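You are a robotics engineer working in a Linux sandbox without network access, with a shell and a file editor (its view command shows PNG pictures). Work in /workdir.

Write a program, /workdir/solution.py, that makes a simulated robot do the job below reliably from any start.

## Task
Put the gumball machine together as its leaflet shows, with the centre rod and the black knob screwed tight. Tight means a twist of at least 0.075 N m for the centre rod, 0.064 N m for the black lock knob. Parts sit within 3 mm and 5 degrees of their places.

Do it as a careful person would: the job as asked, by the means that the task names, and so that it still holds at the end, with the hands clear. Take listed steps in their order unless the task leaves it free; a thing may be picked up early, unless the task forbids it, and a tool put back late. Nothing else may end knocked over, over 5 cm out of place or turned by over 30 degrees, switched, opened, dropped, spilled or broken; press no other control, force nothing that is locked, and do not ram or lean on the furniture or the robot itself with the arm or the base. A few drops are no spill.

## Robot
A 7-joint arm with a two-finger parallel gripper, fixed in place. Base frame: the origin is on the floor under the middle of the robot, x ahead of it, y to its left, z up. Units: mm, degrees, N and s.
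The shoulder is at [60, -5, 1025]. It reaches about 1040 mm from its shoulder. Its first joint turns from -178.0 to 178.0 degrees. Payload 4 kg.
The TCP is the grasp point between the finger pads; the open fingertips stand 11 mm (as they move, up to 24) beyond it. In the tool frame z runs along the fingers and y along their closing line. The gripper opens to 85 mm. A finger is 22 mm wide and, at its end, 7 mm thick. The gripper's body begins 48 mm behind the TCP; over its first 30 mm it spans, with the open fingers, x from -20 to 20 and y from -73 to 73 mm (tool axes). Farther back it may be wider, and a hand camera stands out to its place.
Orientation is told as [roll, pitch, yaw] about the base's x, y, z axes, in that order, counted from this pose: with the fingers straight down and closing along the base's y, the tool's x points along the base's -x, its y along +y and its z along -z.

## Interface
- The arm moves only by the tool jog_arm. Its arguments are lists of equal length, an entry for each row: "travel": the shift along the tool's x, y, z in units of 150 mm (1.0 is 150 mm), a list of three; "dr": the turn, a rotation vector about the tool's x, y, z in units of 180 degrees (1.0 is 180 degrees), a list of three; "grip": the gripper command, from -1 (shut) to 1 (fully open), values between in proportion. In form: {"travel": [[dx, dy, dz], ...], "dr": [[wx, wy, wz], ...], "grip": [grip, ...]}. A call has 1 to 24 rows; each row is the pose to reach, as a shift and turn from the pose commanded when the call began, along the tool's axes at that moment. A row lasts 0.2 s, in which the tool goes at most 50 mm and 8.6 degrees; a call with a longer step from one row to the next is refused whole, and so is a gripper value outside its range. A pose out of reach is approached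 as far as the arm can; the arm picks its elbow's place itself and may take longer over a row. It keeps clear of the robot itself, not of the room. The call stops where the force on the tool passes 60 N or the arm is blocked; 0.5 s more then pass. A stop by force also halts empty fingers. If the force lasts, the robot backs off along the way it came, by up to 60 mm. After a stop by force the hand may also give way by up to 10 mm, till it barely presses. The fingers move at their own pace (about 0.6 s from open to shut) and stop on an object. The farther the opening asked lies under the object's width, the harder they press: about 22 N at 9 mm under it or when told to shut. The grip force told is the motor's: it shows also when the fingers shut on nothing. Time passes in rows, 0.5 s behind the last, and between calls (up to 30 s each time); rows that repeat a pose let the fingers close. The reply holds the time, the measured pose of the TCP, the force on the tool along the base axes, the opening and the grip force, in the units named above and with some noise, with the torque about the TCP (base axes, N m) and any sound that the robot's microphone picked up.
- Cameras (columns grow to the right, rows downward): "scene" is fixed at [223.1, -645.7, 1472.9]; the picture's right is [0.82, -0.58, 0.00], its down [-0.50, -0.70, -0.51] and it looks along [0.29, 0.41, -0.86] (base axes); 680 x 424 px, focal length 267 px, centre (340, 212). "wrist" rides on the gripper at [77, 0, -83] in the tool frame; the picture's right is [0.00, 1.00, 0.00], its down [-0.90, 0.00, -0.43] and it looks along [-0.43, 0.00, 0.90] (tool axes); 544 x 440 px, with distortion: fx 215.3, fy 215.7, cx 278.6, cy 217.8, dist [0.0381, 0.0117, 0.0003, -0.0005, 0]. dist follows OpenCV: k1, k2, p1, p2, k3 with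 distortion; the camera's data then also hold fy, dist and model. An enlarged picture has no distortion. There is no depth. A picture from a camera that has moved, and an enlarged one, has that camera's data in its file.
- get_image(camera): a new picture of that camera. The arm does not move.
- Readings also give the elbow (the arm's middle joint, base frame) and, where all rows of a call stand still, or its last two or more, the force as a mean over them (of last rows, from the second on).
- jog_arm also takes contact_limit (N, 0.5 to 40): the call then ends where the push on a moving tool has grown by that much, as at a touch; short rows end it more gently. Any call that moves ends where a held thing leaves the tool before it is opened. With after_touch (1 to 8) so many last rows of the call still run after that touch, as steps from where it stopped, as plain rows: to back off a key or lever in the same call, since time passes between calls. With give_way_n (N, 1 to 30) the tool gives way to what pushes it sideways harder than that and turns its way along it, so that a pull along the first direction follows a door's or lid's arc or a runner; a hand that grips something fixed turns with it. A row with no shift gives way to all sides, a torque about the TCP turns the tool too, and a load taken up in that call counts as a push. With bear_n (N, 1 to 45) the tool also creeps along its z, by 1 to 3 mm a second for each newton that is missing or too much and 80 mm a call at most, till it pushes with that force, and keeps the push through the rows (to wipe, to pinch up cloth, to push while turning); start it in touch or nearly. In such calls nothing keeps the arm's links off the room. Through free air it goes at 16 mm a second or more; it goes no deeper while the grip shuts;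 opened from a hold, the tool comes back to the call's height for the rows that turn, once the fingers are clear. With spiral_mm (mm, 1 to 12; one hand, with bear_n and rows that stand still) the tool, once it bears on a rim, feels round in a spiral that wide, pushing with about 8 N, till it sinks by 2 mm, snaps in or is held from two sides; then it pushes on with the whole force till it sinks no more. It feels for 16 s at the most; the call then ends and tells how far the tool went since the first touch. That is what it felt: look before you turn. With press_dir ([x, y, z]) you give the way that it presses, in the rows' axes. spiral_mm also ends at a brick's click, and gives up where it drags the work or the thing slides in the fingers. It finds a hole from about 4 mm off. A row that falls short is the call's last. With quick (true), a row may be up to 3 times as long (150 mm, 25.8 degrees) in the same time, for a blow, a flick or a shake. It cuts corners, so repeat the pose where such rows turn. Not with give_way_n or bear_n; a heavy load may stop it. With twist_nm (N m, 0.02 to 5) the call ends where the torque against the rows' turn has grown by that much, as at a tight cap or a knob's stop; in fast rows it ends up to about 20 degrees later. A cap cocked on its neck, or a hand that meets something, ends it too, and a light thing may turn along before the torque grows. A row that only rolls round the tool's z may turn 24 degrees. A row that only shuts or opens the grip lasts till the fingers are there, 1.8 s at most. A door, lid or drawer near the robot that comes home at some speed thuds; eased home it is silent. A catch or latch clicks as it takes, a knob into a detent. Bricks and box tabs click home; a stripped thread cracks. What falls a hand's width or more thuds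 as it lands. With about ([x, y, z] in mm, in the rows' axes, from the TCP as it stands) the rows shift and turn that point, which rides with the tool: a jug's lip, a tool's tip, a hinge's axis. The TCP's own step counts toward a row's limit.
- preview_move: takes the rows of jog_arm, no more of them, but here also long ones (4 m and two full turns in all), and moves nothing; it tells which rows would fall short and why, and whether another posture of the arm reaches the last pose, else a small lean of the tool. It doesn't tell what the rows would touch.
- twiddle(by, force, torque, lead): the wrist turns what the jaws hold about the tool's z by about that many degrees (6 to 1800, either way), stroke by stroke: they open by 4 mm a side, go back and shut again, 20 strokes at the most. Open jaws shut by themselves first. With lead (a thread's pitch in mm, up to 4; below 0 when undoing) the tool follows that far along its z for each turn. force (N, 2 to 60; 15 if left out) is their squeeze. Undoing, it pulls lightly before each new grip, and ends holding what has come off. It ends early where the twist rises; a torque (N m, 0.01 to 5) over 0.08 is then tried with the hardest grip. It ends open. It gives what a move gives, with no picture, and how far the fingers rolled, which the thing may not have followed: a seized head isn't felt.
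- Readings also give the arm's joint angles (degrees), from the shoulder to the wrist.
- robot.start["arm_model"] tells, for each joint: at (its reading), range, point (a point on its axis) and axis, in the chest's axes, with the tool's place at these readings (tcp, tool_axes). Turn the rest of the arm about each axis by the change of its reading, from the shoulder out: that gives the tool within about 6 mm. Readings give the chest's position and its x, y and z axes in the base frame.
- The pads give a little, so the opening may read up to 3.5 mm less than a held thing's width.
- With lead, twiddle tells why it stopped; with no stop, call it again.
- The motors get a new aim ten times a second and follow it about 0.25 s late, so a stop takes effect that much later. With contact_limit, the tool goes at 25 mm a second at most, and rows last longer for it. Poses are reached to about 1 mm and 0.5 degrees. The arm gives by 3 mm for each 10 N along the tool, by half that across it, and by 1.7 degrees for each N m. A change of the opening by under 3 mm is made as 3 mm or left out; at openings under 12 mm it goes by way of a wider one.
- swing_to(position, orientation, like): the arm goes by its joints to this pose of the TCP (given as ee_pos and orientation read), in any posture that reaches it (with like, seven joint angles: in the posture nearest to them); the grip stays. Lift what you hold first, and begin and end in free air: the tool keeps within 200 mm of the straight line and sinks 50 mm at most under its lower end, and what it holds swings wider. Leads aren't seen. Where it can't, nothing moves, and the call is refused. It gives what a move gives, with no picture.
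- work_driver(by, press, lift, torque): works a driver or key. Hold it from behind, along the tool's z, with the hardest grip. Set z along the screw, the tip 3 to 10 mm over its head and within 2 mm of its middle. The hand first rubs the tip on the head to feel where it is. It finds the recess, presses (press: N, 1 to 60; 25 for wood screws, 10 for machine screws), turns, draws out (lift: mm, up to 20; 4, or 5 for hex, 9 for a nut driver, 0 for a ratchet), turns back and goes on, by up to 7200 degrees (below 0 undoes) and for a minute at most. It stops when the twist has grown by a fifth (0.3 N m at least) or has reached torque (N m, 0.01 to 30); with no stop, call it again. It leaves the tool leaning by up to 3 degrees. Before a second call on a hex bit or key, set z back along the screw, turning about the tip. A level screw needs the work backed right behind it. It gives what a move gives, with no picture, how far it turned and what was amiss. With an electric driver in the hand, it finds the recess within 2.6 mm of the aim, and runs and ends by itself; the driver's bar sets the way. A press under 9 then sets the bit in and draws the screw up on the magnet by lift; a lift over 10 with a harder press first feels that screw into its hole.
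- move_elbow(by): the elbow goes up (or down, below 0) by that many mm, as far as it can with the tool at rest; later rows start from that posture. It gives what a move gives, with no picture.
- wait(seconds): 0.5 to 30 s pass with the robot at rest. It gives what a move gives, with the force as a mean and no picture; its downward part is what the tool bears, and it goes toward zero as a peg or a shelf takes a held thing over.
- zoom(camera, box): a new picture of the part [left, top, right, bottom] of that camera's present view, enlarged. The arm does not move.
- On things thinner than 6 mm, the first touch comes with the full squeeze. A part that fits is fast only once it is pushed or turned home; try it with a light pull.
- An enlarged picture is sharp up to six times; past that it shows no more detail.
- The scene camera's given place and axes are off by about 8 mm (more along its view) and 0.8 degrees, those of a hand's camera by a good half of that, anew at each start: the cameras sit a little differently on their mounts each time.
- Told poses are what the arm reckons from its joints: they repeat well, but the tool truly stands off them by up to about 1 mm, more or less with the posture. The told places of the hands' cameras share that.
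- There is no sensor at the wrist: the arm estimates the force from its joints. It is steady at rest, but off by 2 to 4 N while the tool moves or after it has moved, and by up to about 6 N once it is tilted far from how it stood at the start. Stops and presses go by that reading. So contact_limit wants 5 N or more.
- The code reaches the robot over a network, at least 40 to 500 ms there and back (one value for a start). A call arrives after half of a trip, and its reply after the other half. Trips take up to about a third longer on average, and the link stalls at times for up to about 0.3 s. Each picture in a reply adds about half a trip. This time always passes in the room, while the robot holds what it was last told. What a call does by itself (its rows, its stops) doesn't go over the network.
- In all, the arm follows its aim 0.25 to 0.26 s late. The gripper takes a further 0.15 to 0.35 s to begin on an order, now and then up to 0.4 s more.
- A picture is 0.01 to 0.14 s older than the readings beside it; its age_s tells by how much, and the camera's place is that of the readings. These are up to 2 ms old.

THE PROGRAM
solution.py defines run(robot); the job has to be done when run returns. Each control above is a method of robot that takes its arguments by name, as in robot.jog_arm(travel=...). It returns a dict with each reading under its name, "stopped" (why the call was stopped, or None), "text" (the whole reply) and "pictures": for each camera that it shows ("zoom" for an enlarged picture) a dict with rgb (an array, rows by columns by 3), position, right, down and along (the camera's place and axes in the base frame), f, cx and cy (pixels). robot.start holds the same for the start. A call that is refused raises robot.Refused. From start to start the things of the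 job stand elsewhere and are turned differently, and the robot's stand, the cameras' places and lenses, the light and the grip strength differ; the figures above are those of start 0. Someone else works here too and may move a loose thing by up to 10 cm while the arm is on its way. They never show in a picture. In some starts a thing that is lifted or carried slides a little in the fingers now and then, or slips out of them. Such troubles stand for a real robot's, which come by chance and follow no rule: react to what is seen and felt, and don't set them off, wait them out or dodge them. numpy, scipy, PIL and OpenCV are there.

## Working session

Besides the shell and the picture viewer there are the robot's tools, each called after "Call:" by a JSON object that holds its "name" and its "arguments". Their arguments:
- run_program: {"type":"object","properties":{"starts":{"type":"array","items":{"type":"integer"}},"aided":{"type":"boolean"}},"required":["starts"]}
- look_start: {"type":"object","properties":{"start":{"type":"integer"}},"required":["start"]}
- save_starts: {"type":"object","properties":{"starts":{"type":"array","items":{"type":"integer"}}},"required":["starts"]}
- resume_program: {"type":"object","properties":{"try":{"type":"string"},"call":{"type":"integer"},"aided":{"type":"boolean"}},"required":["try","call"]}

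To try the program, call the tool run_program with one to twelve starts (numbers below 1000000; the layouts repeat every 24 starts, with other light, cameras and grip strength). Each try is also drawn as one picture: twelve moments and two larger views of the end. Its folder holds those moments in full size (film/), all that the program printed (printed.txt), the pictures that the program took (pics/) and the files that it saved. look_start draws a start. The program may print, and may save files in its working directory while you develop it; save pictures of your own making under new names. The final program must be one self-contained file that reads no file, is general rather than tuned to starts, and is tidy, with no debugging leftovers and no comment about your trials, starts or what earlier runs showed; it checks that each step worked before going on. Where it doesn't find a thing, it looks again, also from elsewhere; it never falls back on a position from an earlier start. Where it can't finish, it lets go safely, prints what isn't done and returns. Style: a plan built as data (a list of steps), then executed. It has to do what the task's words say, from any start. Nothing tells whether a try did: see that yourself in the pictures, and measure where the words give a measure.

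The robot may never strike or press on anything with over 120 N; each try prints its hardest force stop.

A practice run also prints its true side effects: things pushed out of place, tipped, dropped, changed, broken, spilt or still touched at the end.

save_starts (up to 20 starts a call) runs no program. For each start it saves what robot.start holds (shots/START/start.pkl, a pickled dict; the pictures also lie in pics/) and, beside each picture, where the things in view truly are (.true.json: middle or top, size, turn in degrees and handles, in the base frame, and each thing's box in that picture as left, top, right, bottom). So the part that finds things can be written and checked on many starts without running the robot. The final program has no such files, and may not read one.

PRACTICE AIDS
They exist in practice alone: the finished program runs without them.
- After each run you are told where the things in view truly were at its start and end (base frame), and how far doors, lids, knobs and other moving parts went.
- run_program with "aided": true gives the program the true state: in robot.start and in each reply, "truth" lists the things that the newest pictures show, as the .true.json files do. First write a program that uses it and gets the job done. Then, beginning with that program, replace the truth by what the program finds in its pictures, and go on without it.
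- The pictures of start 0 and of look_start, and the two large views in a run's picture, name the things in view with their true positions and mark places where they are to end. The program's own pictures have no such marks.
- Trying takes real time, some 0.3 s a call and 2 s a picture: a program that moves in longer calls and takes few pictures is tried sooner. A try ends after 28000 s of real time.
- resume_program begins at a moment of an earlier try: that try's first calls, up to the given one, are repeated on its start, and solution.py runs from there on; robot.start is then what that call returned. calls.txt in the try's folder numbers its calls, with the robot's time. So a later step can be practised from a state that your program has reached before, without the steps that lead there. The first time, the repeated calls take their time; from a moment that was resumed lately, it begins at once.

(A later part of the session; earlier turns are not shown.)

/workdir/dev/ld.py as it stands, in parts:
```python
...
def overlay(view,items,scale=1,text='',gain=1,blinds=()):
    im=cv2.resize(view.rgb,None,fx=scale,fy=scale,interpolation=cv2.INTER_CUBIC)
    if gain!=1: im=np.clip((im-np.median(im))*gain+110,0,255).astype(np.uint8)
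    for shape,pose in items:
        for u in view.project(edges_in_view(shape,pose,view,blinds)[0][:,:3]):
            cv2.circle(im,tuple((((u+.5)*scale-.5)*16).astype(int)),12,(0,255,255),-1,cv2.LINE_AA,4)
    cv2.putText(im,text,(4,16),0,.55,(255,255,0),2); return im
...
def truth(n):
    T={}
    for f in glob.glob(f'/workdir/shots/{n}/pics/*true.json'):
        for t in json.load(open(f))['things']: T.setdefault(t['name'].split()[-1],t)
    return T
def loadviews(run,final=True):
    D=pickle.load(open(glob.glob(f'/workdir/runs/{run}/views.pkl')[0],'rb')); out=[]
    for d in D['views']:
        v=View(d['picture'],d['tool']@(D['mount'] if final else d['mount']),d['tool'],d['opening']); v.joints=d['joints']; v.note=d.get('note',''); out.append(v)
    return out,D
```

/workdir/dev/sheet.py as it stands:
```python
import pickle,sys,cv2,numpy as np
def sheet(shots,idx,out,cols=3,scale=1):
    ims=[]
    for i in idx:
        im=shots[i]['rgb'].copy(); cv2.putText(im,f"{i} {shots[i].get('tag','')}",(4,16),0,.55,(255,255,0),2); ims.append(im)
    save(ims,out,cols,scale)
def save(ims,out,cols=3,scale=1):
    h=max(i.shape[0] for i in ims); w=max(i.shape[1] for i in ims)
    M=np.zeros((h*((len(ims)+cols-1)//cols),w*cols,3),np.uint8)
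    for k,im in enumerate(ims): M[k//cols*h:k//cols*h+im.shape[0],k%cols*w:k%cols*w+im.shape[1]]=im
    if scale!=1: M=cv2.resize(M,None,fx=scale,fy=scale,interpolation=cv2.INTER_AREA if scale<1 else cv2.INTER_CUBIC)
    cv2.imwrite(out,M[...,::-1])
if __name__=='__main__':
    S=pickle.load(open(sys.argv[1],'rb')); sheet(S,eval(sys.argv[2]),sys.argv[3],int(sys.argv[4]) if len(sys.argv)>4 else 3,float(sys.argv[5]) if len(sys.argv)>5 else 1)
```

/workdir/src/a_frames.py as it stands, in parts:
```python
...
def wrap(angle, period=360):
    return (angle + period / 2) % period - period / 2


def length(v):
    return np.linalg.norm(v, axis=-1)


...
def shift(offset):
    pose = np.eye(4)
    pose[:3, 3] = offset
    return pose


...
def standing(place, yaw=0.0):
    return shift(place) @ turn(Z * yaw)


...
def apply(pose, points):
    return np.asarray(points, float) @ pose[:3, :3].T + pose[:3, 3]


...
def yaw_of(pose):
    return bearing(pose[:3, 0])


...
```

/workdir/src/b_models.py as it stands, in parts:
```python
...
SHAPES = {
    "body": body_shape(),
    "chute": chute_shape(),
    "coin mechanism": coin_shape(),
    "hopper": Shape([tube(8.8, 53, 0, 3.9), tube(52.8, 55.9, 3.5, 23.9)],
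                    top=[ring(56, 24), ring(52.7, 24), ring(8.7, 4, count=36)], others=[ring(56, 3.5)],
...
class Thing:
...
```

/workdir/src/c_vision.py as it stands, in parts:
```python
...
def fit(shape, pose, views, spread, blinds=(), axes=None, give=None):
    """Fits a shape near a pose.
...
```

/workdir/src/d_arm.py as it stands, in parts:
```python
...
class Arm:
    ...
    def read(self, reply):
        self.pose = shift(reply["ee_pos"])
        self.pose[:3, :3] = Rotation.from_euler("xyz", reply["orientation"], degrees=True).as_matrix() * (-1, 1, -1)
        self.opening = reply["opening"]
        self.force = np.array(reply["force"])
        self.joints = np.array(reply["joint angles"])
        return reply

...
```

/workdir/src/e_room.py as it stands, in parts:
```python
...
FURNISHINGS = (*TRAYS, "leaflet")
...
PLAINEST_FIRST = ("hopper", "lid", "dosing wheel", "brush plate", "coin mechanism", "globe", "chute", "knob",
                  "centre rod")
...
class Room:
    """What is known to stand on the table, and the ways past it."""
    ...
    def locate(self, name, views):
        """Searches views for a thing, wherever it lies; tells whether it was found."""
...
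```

Call:
{"name": "run_program", "arguments": {"starts": [0,2,3,5,7,8,9,10,12,13,14,15]}}

```text
start 0: the program ran to its end; ended at 89 s after 31 calls; force stops 0; side effects: none; picture: runs/010_start0/film.png
truly, at the start (base frame, mm): red machine body middle [435.0, -524.0, 804.0], turned -134.0 degrees; gumball chute middle [241.0, -520.0, 761.0], turned -135.0 degrees; coin mechanism middle [349.0, -456.0, 762.0], turned 84.0 degrees; red hopper middle [537.0, -261.0, 756.0], turned -136.0 degrees; white dosing wheel middle [271.0, -719.0, 755.0], turned -135.0 degrees; silver brush plate middle [182.0, -624.0, 751.0], turned -135.0 degrees; clear globe middle [655.0, -394.0, 796.0], turned 172.0 degrees; red globe lid middle [347.0, -612.0, 757.0], turned -62.0 degrees; centre rod middle [540.0, -429.0, 812.0], turned -136.0 degrees; black lock knob middle [439.0, -315.0, 753.0], turned 93.0 degrees; grey parts tray middle [569.0, -352.0, 749.0], turned -136.0 degrees
truly, at the end (base frame, mm): red machine body middle [435.0, -524.0, 804.0], turned -134.0 degrees; gumball chute middle [241.0, -520.0, 761.0], turned -135.0 degrees; coin mechanism middle [349.0, -456.0, 762.0], turned 84.0 degrees; red hopper middle [537.0, -261.0, 756.0], turned -136.0 degrees; white dosing wheel middle [271.0, -719.0, 755.0], turned -135.0 degrees; silver brush plate middle [182.0, -624.0, 751.0], turned -135.0 degrees; clear globe middle [655.0, -394.0, 796.0], turned 172.0 degrees; red globe lid middle [347.0, -612.0, 757.0], turned -62.0 degrees; centre rod middle [540.0, -429.0, 812.0], turned -136.0 degrees; black lock knob middle [439.0, -315.0, 753.0], turned 93.0 degrees; grey parts tray middle [569.0, -352.0, 749.0], turned -136.0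 degrees; orange t-shirt middle [816.0, -190.0, 766.0], its own corners (two of the hem, then the upper outer ends) [[833.0, -183.0, 741.0], [768.0, -166.0, 741.0], [727.0, -156.0, 745.0], [914.0, -195.0, 741.0]], the middle of its top edge [734.0, -109.0, 741.0], 24% lying open
740.1 0.52 first [0.56, 0.42]  second [0.36, 0.34]  leaflet [0.68, 0.29]  hopper [0.69, 0.14]  lid [0.74, 0.41]  dosing [0.79, 0.34]  brush [0.71, 0.16]  coin [0.49, 0.39]  globe [0.48, 0.34]  chute [0.61, 0.59]  knob [0.66, 0.61]  centre [0.5, 0.25]  real 623 cpu 116

start 2: the program ran to its end; ended at 91 s after 31 calls; force stops 0; side effects: none; picture: runs/010_start2/film.png
truly, at the start (base frame, mm): red machine body middle [376.0, -442.0, 804.0], turned -139.0 degrees; gumball chute middle [211.0, -476.0, 761.0], turned -137.0 degrees; coin mechanism middle [270.0, -538.0, 767.0], turned -137.0 degrees; red hopper middle [482.0, -206.0, 756.0], turned -133.0 degrees; white dosing wheel middle [235.0, -676.0, 755.0], turned -137.0 degrees; silver brush plate middle [149.0, -578.0, 751.0], turned -137.0 degrees; clear globe middle [611.0, -329.0, 796.0], turned -137.0 degrees; red globe lid middle [327.0, -584.0, 757.0], turned -34.0 degrees; centre rod middle [494.0, -374.0, 812.0], turned -133.0 degrees; black lock knob middle [369.0, -275.0, 753.0], turned 29.0 degrees; grey parts tray middle [238.0, -604.0, 748.0], turned -137.0 degrees; coin middle [-335.0, -573.0, 821.0], turned -9.0 degrees; coin middle [-361.0, -529.0, 823.0], turned 153.0 degrees
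truly, at the end (base frame, mm): red machine body middle [376.0, -442.0, 804.0], turned -139.0 degrees; gumball chute middle [211.0, -476.0, 761.0], turned -137.0 degrees; coin mechanism middle [270.0, -538.0, 767.0], turned -137.0 degrees; red hopper middle [482.0, -206.0, 756.0], turned -133.0 degrees; white dosing wheel middle [235.0, -676.0, 755.0], turned -137.0 degrees; silver brush plate middle [149.0, -578.0, 751.0], turned -137.0 degrees; clear globe middle [611.0, -329.0, 796.0], turned -137.0 degrees; red globe lid middle [327.0, -584.0, 757.0], turned -34.0 degrees; centre rod middle [494.0, -374.0, 812.0], turned -133.0 degrees; black lock knob middle [369.0, -275.0, 753.0], turned 29.0 degrees; grey parts tray middle [520.0, -295.0, 749.0], turned -133.0 degrees; orange t-shirt middle [780.0, -155.0, 766.0], its own corners (two of the hem, then the upper outer ends) [[798.0, -148.0, 741.0], [733.0, -131.0, 741.0], [692.0, -120.0, 745.0], [878.0, -159.0, 741.0]], the middle of its top edge [698.0, -74.0, 741.0], 24% lying open
740.2 0.5 first [0.53, 0.42]  second [0.42, 0.34]  leaflet [0.75, 0.63]  hopper [0.69, 0.29]  lid [0.73, 0.26]  dosing [0.78, 0.36]  brush [0.73, 0.17]  coin [0.57, 0.57]  globe [0.48, 0.32]  chute [0.6, 0.41]  knob [0.62, 0.32]  centre [0.55, 0.21]  real 619 cpu 114

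start 3: the program did not end by itself; ended at 90 s after 31 calls; force stops 0; side effects: none; picture: runs/010_start3/film.png
truly, at the start (base frame, mm): red machine body middle [458.0, -502.0, 804.0], turned -136.0 degrees; gumball chute middle [223.0, -508.0, 761.0], turned 32.0 degrees; coin mechanism middle [337.0, -617.0, 766.0], turned 48.0 degrees; red hopper middle [542.0, -252.0, 756.0], turned -135.0 degrees; white dosing wheel middle [263.0, -719.0, 755.0], turned -137.0 degrees; silver brush plate middle [177.0, -622.0, 751.0], turned -137.0 degrees; clear globe middle [666.0, -349.0, 796.0], turned 94.0 degrees; red globe lid middle [409.0, -680.0, 758.0], turned 84.0 degrees; centre rod middle [548.0, -421.0, 812.0], turned -135.0 degrees; black lock knob middle [523.0, -384.0, 753.0], turned 82.0 degrees; grey parts tray middle [576.0, -343.0, 749.0], turned -135.0 degrees; grey parts tray middle [266.0, -647.0, 748.0], turned -137.0 degrees
truly, at the end (base frame, mm): red machine body middle [458.0, -502.0, 804.0], turned -136.0 degrees; gumball chute middle [223.0, -508.0, 761.0], turned 32.0 degrees; coin mechanism middle [337.0, -617.0, 766.0], turned 48.0 degrees; red hopper middle [542.0, -252.0, 756.0], turned -135.0 degrees; white dosing wheel middle [263.0, -719.0, 755.0], turned -137.0 degrees; silver brush plate middle [177.0, -622.0, 751.0], turned -137.0 degrees; clear globe middle [666.0, -349.0, 796.0], turned 94.0 degrees; red globe lid middle [409.0, -680.0, 758.0], turned 84.0 degrees; centre rod middle [548.0, -421.0, 812.0], turned -135.0 degrees; black lock knob middle [523.0, -384.0, 753.0], turned 82.0 degrees; grey parts tray middle [576.0, -343.0, 749.0], turned -135.0 degrees; orange t-shirt middle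 [816.0, -190.0, 766.0], its own corners (two of the hem, then the upper outer ends) [[833.0, -183.0, 741.0], [768.0, -166.0, 741.0], [727.0, -156.0, 745.0], [914.0, -195.0, 741.0]], the middle of its top edge [734.0, -109.0, 741.0], 24% lying open
739.8 0.44 first [0.53, 0.45]  second [0.45, 0.28]  leaflet [0.71, 0.4]  hopper [0.7, 0.25]  lid [0.77, 0.44]  dosing [0.79, 0.35]

start 5: the program did not end by itself; ended at 86 s after 31 calls; force stops 0; side effects: none; picture: runs/010_start5/film.png
truly, at the start (base frame, mm): red machine body middle [372.0, -449.0, 804.0], turned -124.0 degrees; gumball chute middle [170.0, -449.0, 761.0], turned -135.0 degrees; coin mechanism middle [243.0, -387.0, 762.0], turned -17.0 degrees; red hopper middle [460.0, -163.0, 756.0], turned -138.0 degrees; white dosing wheel middle [205.0, -673.0, 755.0], turned -45.0 degrees; silver brush plate middle [144.0, -569.0, 751.0], turned -131.0 degrees; clear globe middle [561.0, -275.0, 796.0], turned -138.0 degrees; red globe lid middle [303.0, -581.0, 757.0], turned -135.0 degrees; centre rod middle [457.0, -332.0, 812.0], turned -138.0 degrees; black lock knob middle [413.0, -306.0, 753.0], turned -34.0 degrees; grey parts tray middle [202.0, -576.0, 748.0], turned -135.0 degrees
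truly, at the end (base frame, mm): red machine body middle [372.0, -449.0, 804.0], turned -124.0 degrees; gumball chute middle [170.0, -449.0, 761.0], turned -135.0 degrees; coin mechanism middle [243.0, -387.0, 762.0], turned -17.0 degrees; red hopper middle [460.0, -163.0, 756.0], turned -138.0 degrees; white dosing wheel middle [205.0, -673.0, 755.0], turned -45.0 degrees; silver brush plate middle [144.0, -569.0, 751.0], turned -131.0 degrees; clear globe middle [561.0, -275.0, 796.0], turned -138.0 degrees; red globe lid middle [303.0, -581.0, 757.0], turned -135.0 degrees; centre rod middle [457.0, -332.0, 812.0], turned -138.0 degrees; black lock knob middle [413.0, -306.0, 753.0], turned -34.0 degrees; grey parts tray middle [490.0, -255.0, 749.0], turned -138.0 degrees; orange t-shirt middle [745.0, -119.0, 766.0], its own corners (two of the hem, then the upper outer ends) [[763.0, -112.0, 741.0], [697.0, -95.0, 741.0], [656.0, -85.0, 745.0], [843.0, -124.0, 741.0]], the middle of its top edge [663.0, -38.0, 741.0], 24% lying open
740.0 0.61 first [0.47, 0.37]  second [0.35, 0.34]  leaflet [0.66, 0.28]  hopper [0.63, 0.24]  lid [0.71, 0.28]

start 7: the program ran to its end; ended at 84 s after 31 calls; force stops 0; side effects: none; picture: runs/010_start7/film.png
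truly, at the start (base frame, mm): red machine body middle [300.0, -572.0, 804.0], turned -141.0 degrees; gumball chute middle [92.0, -586.0, 761.0], turned 53.0 degrees; coin mechanism middle [210.0, -433.0, 762.0], turned -158.0 degrees; red hopper middle [384.0, -324.0, 756.0], turned -1.0 degrees; white dosing wheel middle [170.0, -817.0, 755.0], turned -86.0 degrees; silver brush plate middle [40.0, -695.0, 751.0], turned -135.0 degrees; clear globe middle [523.0, -437.0, 796.0], turned 173.0 degrees; red globe lid middle [246.0, -713.0, 758.0], turned 180.0 degrees; centre rod middle [402.0, -484.0, 812.0], turned -136.0 degrees; black lock knob middle [445.0, -527.0, 753.0], turned -59.0 degrees
truly, at the end (base frame, mm): red machine body middle [300.0, -572.0, 804.0], turned -141.0 degrees; gumball chute middle [92.0, -586.0, 761.0], turned 53.0 degrees; coin mechanism middle [210.0, -433.0, 762.0], turned -158.0 degrees; red hopper middle [384.0, -324.0, 756.0], turned -1.0 degrees; white dosing wheel middle [170.0, -817.0, 755.0], turned -86.0 degrees; silver brush plate middle [40.0, -695.0, 751.0], turned -135.0 degrees; clear globe middle [523.0, -437.0, 796.0], turned 173.0 degrees; red globe lid middle [246.0, -713.0, 758.0], turned 180.0 degrees; centre rod middle [402.0, -484.0, 812.0], turned -136.0 degrees; black lock knob middle [445.0, -527.0, 753.0], turned -59.0 degrees; grey parts tray middle [431.0, -406.0, 749.0], turned -136.0 degrees; orange t-shirt middle [674.0, -261.0, 766.0], its own corners (two of the hem, then the upper outer ends) [[692.0, -254.0, 741.0], [627.0, -237.0, 741.0], [586.0, -226.0, 745.0], [772.0, -265.0, 741.0]], the middle of its top edge [592.0, -180.0, 741.0], 24% lying open
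740.1 0.48 first [0.47, 0.36]  second [0.36, 0.23]  leaflet [0.68, 0.24]  hopper [0.64, 0.28]  lid [0.72, 0.35]  dosing [0.77, 0.37]  brush [0.7, 0.16]  coin [0.28, 0.25] MISS globe [0.43, 0.14]  chute [0.58, 0.41]  knob [0.61, 0.29]  centre [0.55, 0.2]  real 604 cpu 110

start 8: the program ran to its end; ended at 85 s after 31 calls; force stops 0; side effects: none; picture: runs/010_start8/film.png
truly, at the start (base frame, mm): red machine body middle [432.0, -576.0, 804.0], turned -118.0 degrees; gumball chute middle [284.0, -459.0, 757.0], turned -64.0 degrees; coin mechanism middle [266.0, -615.0, 767.0], turned -135.0 degrees; red hopper middle [517.0, -283.0, 756.0], turned -137.0 degrees; white dosing wheel middle [282.0, -792.0, 755.0], turned 115.0 degrees; silver brush plate middle [146.0, -660.0, 751.0], turned -135.0 degrees; clear globe middle [651.0, -393.0, 796.0], turned -95.0 degrees; red globe lid middle [338.0, -687.0, 757.0], turned -135.0 degrees; centre rod middle [518.0, -452.0, 812.0], turned -137.0 degrees; black lock knob middle [452.0, -383.0, 753.0], turned -137.0 degrees
truly, at the end (base frame, mm): red machine body middle [432.0, -576.0, 804.0], turned -118.0 degrees; gumball chute middle [284.0, -459.0, 757.0], turned -64.0 degrees; coin mechanism middle [266.0, -615.0, 767.0], turned -135.0 degrees; red hopper middle [517.0, -283.0, 756.0], turned -137.0 degrees; white dosing wheel middle [282.0, -792.0, 755.0], turned 115.0 degrees; silver brush plate middle [146.0, -660.0, 751.0], turned -135.0 degrees; clear globe middle [651.0, -393.0, 796.0], turned -95.0 degrees; red globe lid middle [338.0, -687.0, 757.0], turned -135.0 degrees; centre rod middle [518.0, -452.0, 812.0], turned -137.0 degrees; black lock knob middle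 [452.0, -383.0, 753.0], turned -137.0 degrees; grey parts tray middle [548.0, -375.0, 749.0], turned -137.0 degrees; orange t-shirt middle [780.0, -225.0, 766.0], its own corners (two of the hem, then the upper outer ends) [[798.0, -218.0, 741.0], [733.0, -201.0, 741.0], [692.0, -191.0, 745.0], [878.0, -230.0, 741.0]], the middle of its top edge [698.0, -144.0, 741.0], 24% lying open
740.0 0.54 first [0.47, 0.35]  second [0.33, 0.26]  leaflet [0.67, 0.39]  hopper [0.66, 0.28]  lid [0.72, 0.28]  dosing [0.77, 0.36]  brush [0.72, 0.32]  coin [0.54, 0.42]  globe [0.4, 0.2]  chute [0.58, 0.36]  knob [0.66, 0.65]  centre [0.5, 0.24]  real 617 cpu 118

start 9: the program ran to its end; ended at 92 s after 31 calls; force stops 0; side effects: none; picture: runs/010_start9/film.png
truly, at the start (base frame, mm): red machine body middle [396.0, -467.0, 804.0], turned -135.0 degrees; gumball chute middle [324.0, -367.0, 757.0], turned 114.0 degrees; coin mechanism middle [441.0, -568.0, 762.0], turned -90.0 degrees; red hopper middle [510.0, -208.0, 756.0], turned -139.0 degrees; white dosing wheel middle [256.0, -707.0, 755.0], turned -136.0 degrees; silver brush plate middle [168.0, -610.0, 751.0], turned -136.0 degrees; clear globe middle [609.0, -321.0, 796.0], turned -139.0 degrees; red globe lid middle [323.0, -603.0, 757.0], turned 103.0 degrees; centre rod middle [505.0, -376.0, 812.0], turned -139.0 degrees; black lock knob middle [530.0, -418.0, 753.0], turned 179.0 degrees; grey parts tray middle [258.0, -635.0, 748.0], turned -136.0 degrees
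truly, at the end (base frame, mm): red machine body middle [396.0, -467.0, 804.0], turned -135.0 degrees; gumball chute middle [324.0, -367.0, 757.0], turned 114.0 degrees; coin mechanism middle [441.0, -568.0, 762.0], turned -90.0 degrees; red hopper middle [510.0, -208.0, 756.0], turned -139.0 degrees; white dosing wheel middle [256.0, -707.0, 755.0], turned -136.0 degrees; silver brush plate middle [168.0, -610.0, 751.0], turned -136.0 degrees; clear globe middle [609.0, -321.0, 796.0], turned -139.0 degrees; red globe lid middle [323.0, -603.0, 757.0], turned 103.0 degrees; centre rod middle [505.0, -376.0, 812.0], turned -139.0 degrees; black lock knob middle [530.0, -418.0, 753.0], turned 179.0 degrees; grey parts tray middle [538.0, -300.0, 749.0], turned -139.0 degrees; orange t-shirt middle [780.0, -155.0, 766.0], its own corners (two of the hem, then the upper outer ends) [[798.0, -148.0, 741.0], [733.0, -131.0, 741.0], [692.0, -120.0, 745.0], [878.0, -159.0, 741.0]], the middle of its top edge [698.0, -74.0, 741.0], 24% lying open
740.4 0.5 first [0.54, 0.45]  second [0.45, 0.36]  leaflet [0.68, 0.4]  hopper [0.66, 0.27]  lid [0.74, 0.32]  dosing [0.77, 0.35]  brush [0.73, 0.27]  coin [0.59, 0.54]  globe [0.47, 0.18]  chute [0.63, 0.38]  knob [0.63, 0.34]  centre [0.49, 0.25]  real 603 cpu 111

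start 10: the program ran to its end; ended at 97 s after 31 calls; force stops 0; side effects: none; picture: runs/010_start10/film.png
truly, at the start (base frame, mm): red machine body middle [378.0, -445.0, 804.0], turned -150.0 degrees; gumball chute middle [283.0, -341.0, 757.0], turned -81.0 degrees; coin mechanism middle [231.0, -509.0, 767.0], turned -135.0 degrees; red hopper middle [474.0, -179.0, 756.0], turned -133.0 degrees; white dosing wheel middle [200.0, -648.0, 755.0], turned -135.0 degrees; silver brush plate middle [111.0, -554.0, 751.0], turned -135.0 degrees; clear globe middle [584.0, -282.0, 796.0], turned -133.0 degrees; red globe lid middle [303.0, -581.0, 757.0], turned -135.0 degrees; centre rod middle [486.0, -347.0, 812.0], turned -133.0 degrees; black lock knob middle [402.0, -287.0, 753.0], turned -31.0 degrees; grey parts tray middle [202.0, -576.0, 748.0], turned -135.0 degrees
truly, at the end (base frame, mm): red machine body middle [378.0, -445.0, 804.0], turned -150.0 degrees; gumball chute middle [283.0, -341.0, 757.0], turned -81.0 degrees; coin mechanism middle [231.0, -509.0, 767.0], turned -135.0 degrees; red hopper middle [474.0, -179.0, 756.0], turned -133.0 degrees; white dosing wheel middle [200.0, -648.0, 755.0], turned -135.0 degrees; silver brush plate middle [111.0, -554.0, 751.0], turned -135.0 degrees; clear globe middle [584.0, -282.0, 796.0], turned -133.0 degrees; red globe lid middle [303.0, -581.0, 757.0], turned -135.0 degrees; centre rod middle [486.0, -347.0, 812.0], turned -133.0 degrees; black lock knob middle [402.0, -287.0, 753.0], turned -31.0 degrees; grey parts tray middle [511.0, -269.0, 749.0], turned -133.0 degrees; orange t-shirt middle [745.0, -119.0, 766.0], its own corners (two of the hem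, then the upper outer ends) [[763.0, -112.0, 741.0], [697.0, -95.0, 741.0], [656.0, -85.0, 745.0], [843.0, -124.0, 741.0]], the middle of its top edge [663.0, -38.0, 741.0], 24% lying open
739.6 0.6 first [0.48, 0.39]  second [0.39, 0.35]  leaflet [0.69, 0.31]  hopper [0.63, 0.26]  lid [0.72, 0.19]  dosing [0.78, 0.36]  brush [0.71, 0.24]  coin [0.53, 0.42]  globe [0.44, 0.22]  chute [0.63, 0.53]  knob [0.64, 0.45]  centre [0.53, 0.26]  real 616 cpu 116

start 12: the program did not end by itself; ended at 89 s after 31 calls; force stops 0; side effects: none; picture: runs/010_start12/film.png
truly, at the start (base frame, mm): red machine body middle [352.0, -553.0, 804.0], turned 50.0 degrees; gumball chute middle [255.0, -464.0, 757.0], turned -63.0 degrees; coin mechanism middle [164.0, -568.0, 767.0], turned 104.0 degrees; red hopper middle [443.0, -299.0, 756.0], turned -135.0 degrees; white dosing wheel middle [202.0, -796.0, 755.0], turned -84.0 degrees; silver brush plate middle [76.0, -660.0, 751.0], turned -135.0 degrees; clear globe middle [571.0, -422.0, 796.0], turned -150.0 degrees; red globe lid middle [270.0, -659.0, 758.0], turned 103.0 degrees; centre rod middle [448.0, -467.0, 812.0], turned -135.0 degrees; black lock knob middle [374.0, -386.0, 753.0], turned -39.0 degrees; grey parts tray middle [166.0, -682.0, 748.0], turned -135.0 degrees; grey parts tray middle [476.0, -390.0, 749.0], turned -135.0 degrees
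truly, at the end (base frame, mm): red machine body middle [352.0, -553.0, 804.0], turned 50.0 degrees; gumball chute middle [255.0, -464.0, 757.0], turned -63.0 degrees; coin mechanism middle [164.0, -568.0, 767.0], turned 104.0 degrees; red hopper middle [443.0, -299.0, 756.0], turned -135.0 degrees; white dosing wheel middle [202.0, -796.0, 755.0], turned -84.0 degrees; silver brush plate middle [76.0, -660.0, 751.0], turned -135.0 degrees; clear globe middle [571.0, -422.0, 796.0], turned -150.0 degrees; red globe lid middle [270.0, -659.0, 758.0], turned 103.0 degrees; centre rod middle [448.0, -467.0, 812.0], turned -135.0 degrees; black lock knob middle [374.0, -386.0, 753.0], turned -39.0 degrees; grey parts tray middle [476.0, -390.0, 749.0], turned -135.0 degrees; orange t-shirt middle [709.0, -225.0, 766.0], its own corners (two of the hem, then the upper outer ends) [[727.0, -218.0, 741.0], [662.0, -201.0, 741.0], [621.0, -191.0, 745.0], [808.0, -230.0, 741.0]], the middle of its top edge [628.0, -144.0, 741.0], 24% lying open
740.1 0.47 first [0.52, 0.4]  second [0.4, 0.26]  leaflet [0.67, 0.41]  hopper [0.67, 0.27]  lid [0.76, 0.4]  dosing [0.8, 0.35]  brush [0.72, 0.17]  coin [0.61, 0.51]

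start 13: the program ran to its end; ended at 99 s after 31 calls; force stops 0; side effects: none; picture: runs/010_start13/film.png
truly, at the start (base frame, mm): red machine body middle [314.0, -525.0, 804.0], turned -141.0 degrees; gumball chute middle [237.0, -388.0, 757.0], turned 136.0 degrees; coin mechanism middle [160.0, -580.0, 767.0], turned -135.0 degrees; red hopper middle [403.0, -249.0, 756.0], turned -135.0 degrees; white dosing wheel middle [114.0, -720.0, 755.0], turned -53.0 degrees; silver brush plate middle [40.0, -624.0, 751.0], turned -135.0 degrees; clear globe middle [494.0, -364.0, 796.0], turned -143.0 degrees; red globe lid middle [277.0, -672.0, 758.0], turned 60.0 degrees; centre rod middle [410.0, -418.0, 812.0], turned -135.0 degrees; black lock knob middle [288.0, -298.0, 753.0], turned -72.0 degrees; grey parts tray middle [438.0, -340.0, 749.0], turned -135.0 degrees; orange t-shirt middle [674.0, -190.0, 766.0], its own corners (two of the hem, then the upper outer ends) [[692.0, -183.0, 741.0], [627.0, -166.0, 741.0], [586.0, -156.0, 745.0], [772.0, -195.0, 741.0]], the middle of its top edge [592.0, -109.0, 741.0], 24% lying open
truly, at the end (base frame, mm): red machine body middle [314.0, -525.0, 804.0], turned -141.0 degrees; gumball chute middle [237.0, -388.0, 757.0], turned 136.0 degrees; coin mechanism middle [160.0, -580.0, 767.0], turned -135.0 degrees; red hopper middle [403.0, -249.0, 756.0], turned -135.0 degrees; white dosing wheel middle [114.0, -720.0, 755.0], turned -53.0 degrees; silver brush plate middle [40.0, -624.0, 751.0], turned -135.0 degrees; clear globe middle [494.0, -364.0, 796.0], turned -143.0 degrees; red globe lid middle [277.0, -672.0, 758.0], turned 60.0 degrees; centre rod middle [410.0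, -418.0, 812.0], turned -135.0 degrees; black lock knob middle [288.0, -298.0, 753.0], turned -72.0 degrees; grey parts tray middle [438.0, -340.0, 749.0], turned -135.0 degrees; orange t-shirt middle [674.0, -190.0, 766.0], its own corners (two of the hem, then the upper outer ends) [[692.0, -183.0, 741.0], [627.0, -166.0, 741.0], [586.0, -156.0, 745.0], [772.0, -195.0, 741.0]], the middle of its top edge [592.0, -109.0, 741.0], 24% lying open
740.5 0.73 first [0.57, 0.41]  second [0.37, 0.28]  leaflet [0.73, 0.25]  hopper [0.66, 0.28]  lid [0.77, 0.19]  dosing [0.79, 0.36]  brush [0.72, 0.24]  coin [0.55, 0.42]  globe [0.43, 0.17]  chute [0.55, 0.34]  knob [0.58, 0.32]  centre [0.5, 0.29]  real 614 cpu 111

start 14: the program ran to its end; ended at 100 s after 31 calls; force stops 0; side effects: none; picture: runs/010_start14/film.png
truly, at the start (base frame, mm): red machine body middle [241.0, -458.0, 804.0], turned 41.0 degrees; gumball chute middle [231.0, -626.0, 761.0], turned -15.0 degrees; coin mechanism middle [143.0, -540.0, 766.0], turned -2.0 degrees; red hopper middle [415.0, -263.0, 756.0], turned -140.0 degrees; white dosing wheel middle [183.0, -714.0, 755.0], turned -147.0 degrees; silver brush plate middle [7.0, -607.0, 751.0], turned 19.0 degrees; clear globe middle [511.0, -378.0, 796.0], turned -140.0 degrees; red globe lid middle [383.0, -572.0, 753.0], turned -128.0 degrees; centre rod middle [406.0, -431.0, 812.0], turned -140.0 degrees; black lock knob middle [378.0, -390.0, 753.0], turned -126.0 degrees; orange t-shirt middle [674.0, -190.0, 766.0], its own corners (two of the hem, then the upper outer ends) [[692.0, -183.0, 741.0], [627.0, -166.0, 741.0], [586.0, -156.0, 745.0], [772.0, -195.0, 741.0]], the middle of its top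 edge [592.0, -109.0, 741.0], 24% lying open; grey parts tray middle [441.0, -356.0, 749.0], turned -140.0 degrees
truly, at the end (base frame, mm): red machine body middle [241.0, -458.0, 804.0], turned 41.0 degrees; gumball chute middle [231.0, -626.0, 761.0], turned -15.0 degrees; coin mechanism middle [143.0, -540.0, 766.0], turned -2.0 degrees; red hopper middle [415.0, -263.0, 756.0], turned -140.0 degrees; white dosing wheel middle [183.0, -714.0, 755.0], turned -147.0 degrees; silver brush plate middle [7.0, -607.0, 751.0], turned 19.0 degrees; clear globe middle [511.0, -378.0, 796.0], turned -140.0 degrees; red globe lid middle [383.0, -572.0, 753.0], turned -128.0 degrees; centre rod middle [406.0, -431.0, 812.0], turned -140.0 degrees; black lock knob middle [378.0, -390.0, 753.0], turned -126.0 degrees; grey parts tray middle [441.0, -356.0, 749.0], turned -140.0 degrees; orange t-shirt middle [674.0, -190.0, 766.0], its own corners (two of the hem, then the upper outer ends) [[692.0, -183.0, 741.0], [627.0, -166.0, 741.0], [586.0, -156.0, 745.0], [772.0, -195.0, 741.0]], the middle of its top edge [592.0, -109.0, 741.0], 24% lying open
739.5 0.69 first [0.55, 0.38]  second [0.35, 0.29]  leaflet [0.73, 0.33]  hopper [0.63, 0.27]  lid [0.71, 0.12]  dosing [0.78, 0.34]  brush [0.63, 0.12]  coin [0.49, 0.45]  globe [0.42, 0.21]  chute [0.48, 0.37]  knob [0.49, 0.48]  centre [0.39, 0.23]  real 633 cpu 115

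start 15: the program ran to its end; ended at 88 s after 31 calls; force stops 0; side effects: none; picture: runs/010_start15/film.png
truly, at the start (base frame, mm): red machine body middle [473.0, -470.0, 804.0], turned -133.0 degrees; gumball chute middle [370.0, -390.0, 757.0], turned -90.0 degrees; coin mechanism middle [294.0, -448.0, 766.0], turned -178.0 degrees; red hopper middle [579.0, -208.0, 756.0], turned -136.0 degrees; white dosing wheel middle [365.0, -713.0, 755.0], turned 14.0 degrees; silver brush plate middle [240.0, -593.0, 751.0], turned -134.0 degrees; clear globe middle [684.0, -315.0, 796.0], turned -136.0 degrees; red globe lid middle [405.0, -581.0, 757.0], turned 21.0 degrees; centre rod middle [583.0, -376.0, 812.0], turned -136.0 degrees; black lock knob middle [618.0, -418.0, 753.0], turned 44.0 degrees
truly, at the end (base frame, mm): red machine body middle [473.0, -470.0, 804.0], turned -133.0 degrees; gumball chute middle [370.0, -390.0, 757.0], turned -90.0 degrees; coin mechanism middle [294.0, -448.0, 766.0], turned -178.0 degrees; red hopper middle [579.0, -208.0, 756.0], turned -136.0 degrees; white dosing wheel middle [365.0, -713.0, 755.0], turned 14.0 degrees; silver brush plate middle [240.0, -593.0, 751.0], turned -134.0 degrees; clear globe middle [684.0, -315.0, 796.0], turned -136.0 degrees; red globe lid middle [405.0, -581.0, 757.0], turned 21.0 degrees; centre rod middle [583.0, -376.0, 812.0], turned -136.0 degrees; black lock knob middle [618.0, -418.0, 753.0], turned 44.0 degrees; grey parts tray middle [612.0, -299.0, 749.0], turned -136.0 degrees; orange t-shirt middle [851.0, -155.0, 766.0], its own corners (two of the hem, then the upper outer ends) [[869.0, -148.0, 741.0], [803.0, -131.0, 741.0], [762.0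, -120.0, 745.0], [949.0, -159.0, 741.0]], the middle of its top edge [769.0, -74.0, 741.0], 24% lying open
740.3 0.43 first [0.55, 0.41]  second [0.41, 0.35]  leaflet [0.68, 0.33]  hopper [0.65, 0.19]  lid [0.75, 0.39]  dosing [0.79, 0.35]  brush [0.7, 0.27]  coin [0.58, 0.42]  globe [0.41, 0.29]  chute [0.53, 0.5]  knob [0.61, 0.28]  centre [0.5, 0.27]  real 609 cpu 112
```

```bash
cd /workdir; ls runs/010_start3; tail -3 runs/010_start3/printed.txt; tail -2 runs/010_start3/calls.txt; free -m; cat /sys/fs/cgroup/memory.max /sys/fs/cgroup/memory.peak /sys/fs/cgroup/memory.events 2>/dev/null; nproc; df -h /workdir | tail -1
```

```text
calls.txt
film
film.png
pics
printed.txt
solution.py
739.8 0.44 first [0.53, 0.45]  second [0.45, 0.28]  leaflet [0.71, 0.4]  hopper [0.7, 0.25]  lid [0.77, 0.44]  dosing [0.79, 0.35]  30 89.4 s jog_arm
31 89.6 s zoom
               total        used        free      shared  buff/cache   available
Mem:            3984         355        3523          13         325        3628
Swap:              0           0           0
2
/dev/vda        252G  2.0G   80G   3% /
```

```bash
cd /workdir; cat > dev/t4.py <<'E'
exec(open('/workdir/dev/ld.py').read())
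import resource
KEY={'chute':'chute','coin mechanism':'mechanism','hopper':'hopper','dosing wheel':'wheel','brush plate':'plate','centre rod':'rod','globe':'globe','lid':'lid','knob':'knob'}
for run in sys.argv[1:]:
    V,_=loadviews(run); n=int(run.split('start')[1])%24; T=truth(n); Zs=V[9:15]; W=V[7:9]
    R=Room(); tb=T['body']; R.things['body']=Thing(SHAPES['body'],fit(SHAPES['body'],standing([*tb['centre'][:2],740],tb['yaw'])@shift(Y*3),V[1:4],(2,2,1,0,0,1)).pose); out=[]; t=time.time(); del V
    for name in FURNISHINGS+PLAINEST_FIRST:
        shape=SHAPES[name]; t1=time.time()
        ok=R.locate(name,W if name in FURNISHINGS else Zs)
        if not R.notes: out.append(name+' NONE'); continue
        f=R.notes[0]; m=apply(f.pose,shape.centre)
        rival=max([g.support for g in R.notes if length(apply(g.pose,shape.centre)-m)>6 or abs(wrap(yaw_of(g.pose)-yaw_of(f.pose),shape.period or 1))>20]+[0])
        s=f"{name[:4]} {f.support*100:.0f}/{rival*100:.0f}"+('' if ok else ' MISS')
        if KEY.get(name) in T:
            e=length(m[:2]-T[KEY[name]]['centre'][:2]); y=wrap(yaw_of(f.pose)-T[KEY[name]]['yaw'],shape.period or 1)
            if e>3 or abs(y)>2: s+=f' ERR {e:.0f} {y:.0f}'
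        out.append(s+(f' ({time.time()-t1:.0f}s)' if len(sys.argv)==2 else ''))
    print(n,'|'.join(out),f'{time.time()-t:.0f}s',resource.getrusage(0).ru_maxrss//1024,'MB',flush=True)
    pickle.dump({k:v.pose for k,v in R.things.items()},open(f'tmp/room{n}.pkl','wb'))
    items=[(t.shape,t.pose) for t in R.things.values()]
    save([overlay(v,items) for v in Zs],f'tmp/s{n}.png',3)
E
OMP_NUM_THREADS=1 python3 -m cProfile -s tottime dev/t4.py 010_start7 | head -24 | cut -c1-260
```

```text
7 firs 47/36 (8s)|seco 36/23 (6s)|leaf 68/23 (8s)|hopp 64/28 (8s)|lid 72/35 (3s)|dosi 77/37 (4s)|brus 70/17 (7s)|coin 28/25 MISS ERR 23 -180 (5s)|glob 43/14 (5s)|chut 58/41 (23s)|knob 61/29 (2s)|cent 55/20 (4s) 83s 601 MB
         6266970 function calls (6249764 primitive calls) in 87.081 seconds

   Ordered by: internal time

   ncalls  tottime  percall  cumtime  percall filename:lineno(function)
     8557   13.751    0.002   14.284    0.002 <string>:179(distance)
     3652    9.691    0.003   22.160    0.006 <string>:472(evidence)
   215712    8.925    0.000    8.925    0.000 {method 'reduce' of 'numpy.ufunc' objects}
   408629    8.240    0.000    8.310    0.000 <string>:74(apply)
       60    8.069    0.134   47.457    0.791 <string>:645(scan)
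    62822    7.572    0.000   12.802    0.000 <string>:429(project)
    10333    3.501    0.000    6.101    0.001 <string>:145(moved)
     8956    3.063    0.000   16.517    0.002 <string>:453(trace)
    19182    2.480    0.000    2.480    0.000 {built-in method numpy.array}
    14567    2.158    0.000    2.211    0.000 _methods.py:98(_clip)
     5712    1.949    0.000    3.291    0.001 <string>:485(offsets)
    13266    1.943    0.000    6.882    0.001 <string>:446(shows)
     8520    1.871    0.000   16.851    0.002 <string>:233(hides)
   108380    1.630    0.000    1.630    0.000 {method 'astype' of 'numpy.ndarray' objects}
     6256    1.579    0.000    1.579    0.000 {built-in method numpy._core._multiarray_umath.c_einsum}
     4616    0.920    0.000    1.747    0.000 <string>:207(outlines)
   171304    0.906    0.000    3.989    0.000 _linalg.py:2623(norm)
    28560    0.762    0.000    0.762    0.000 {remap}
```

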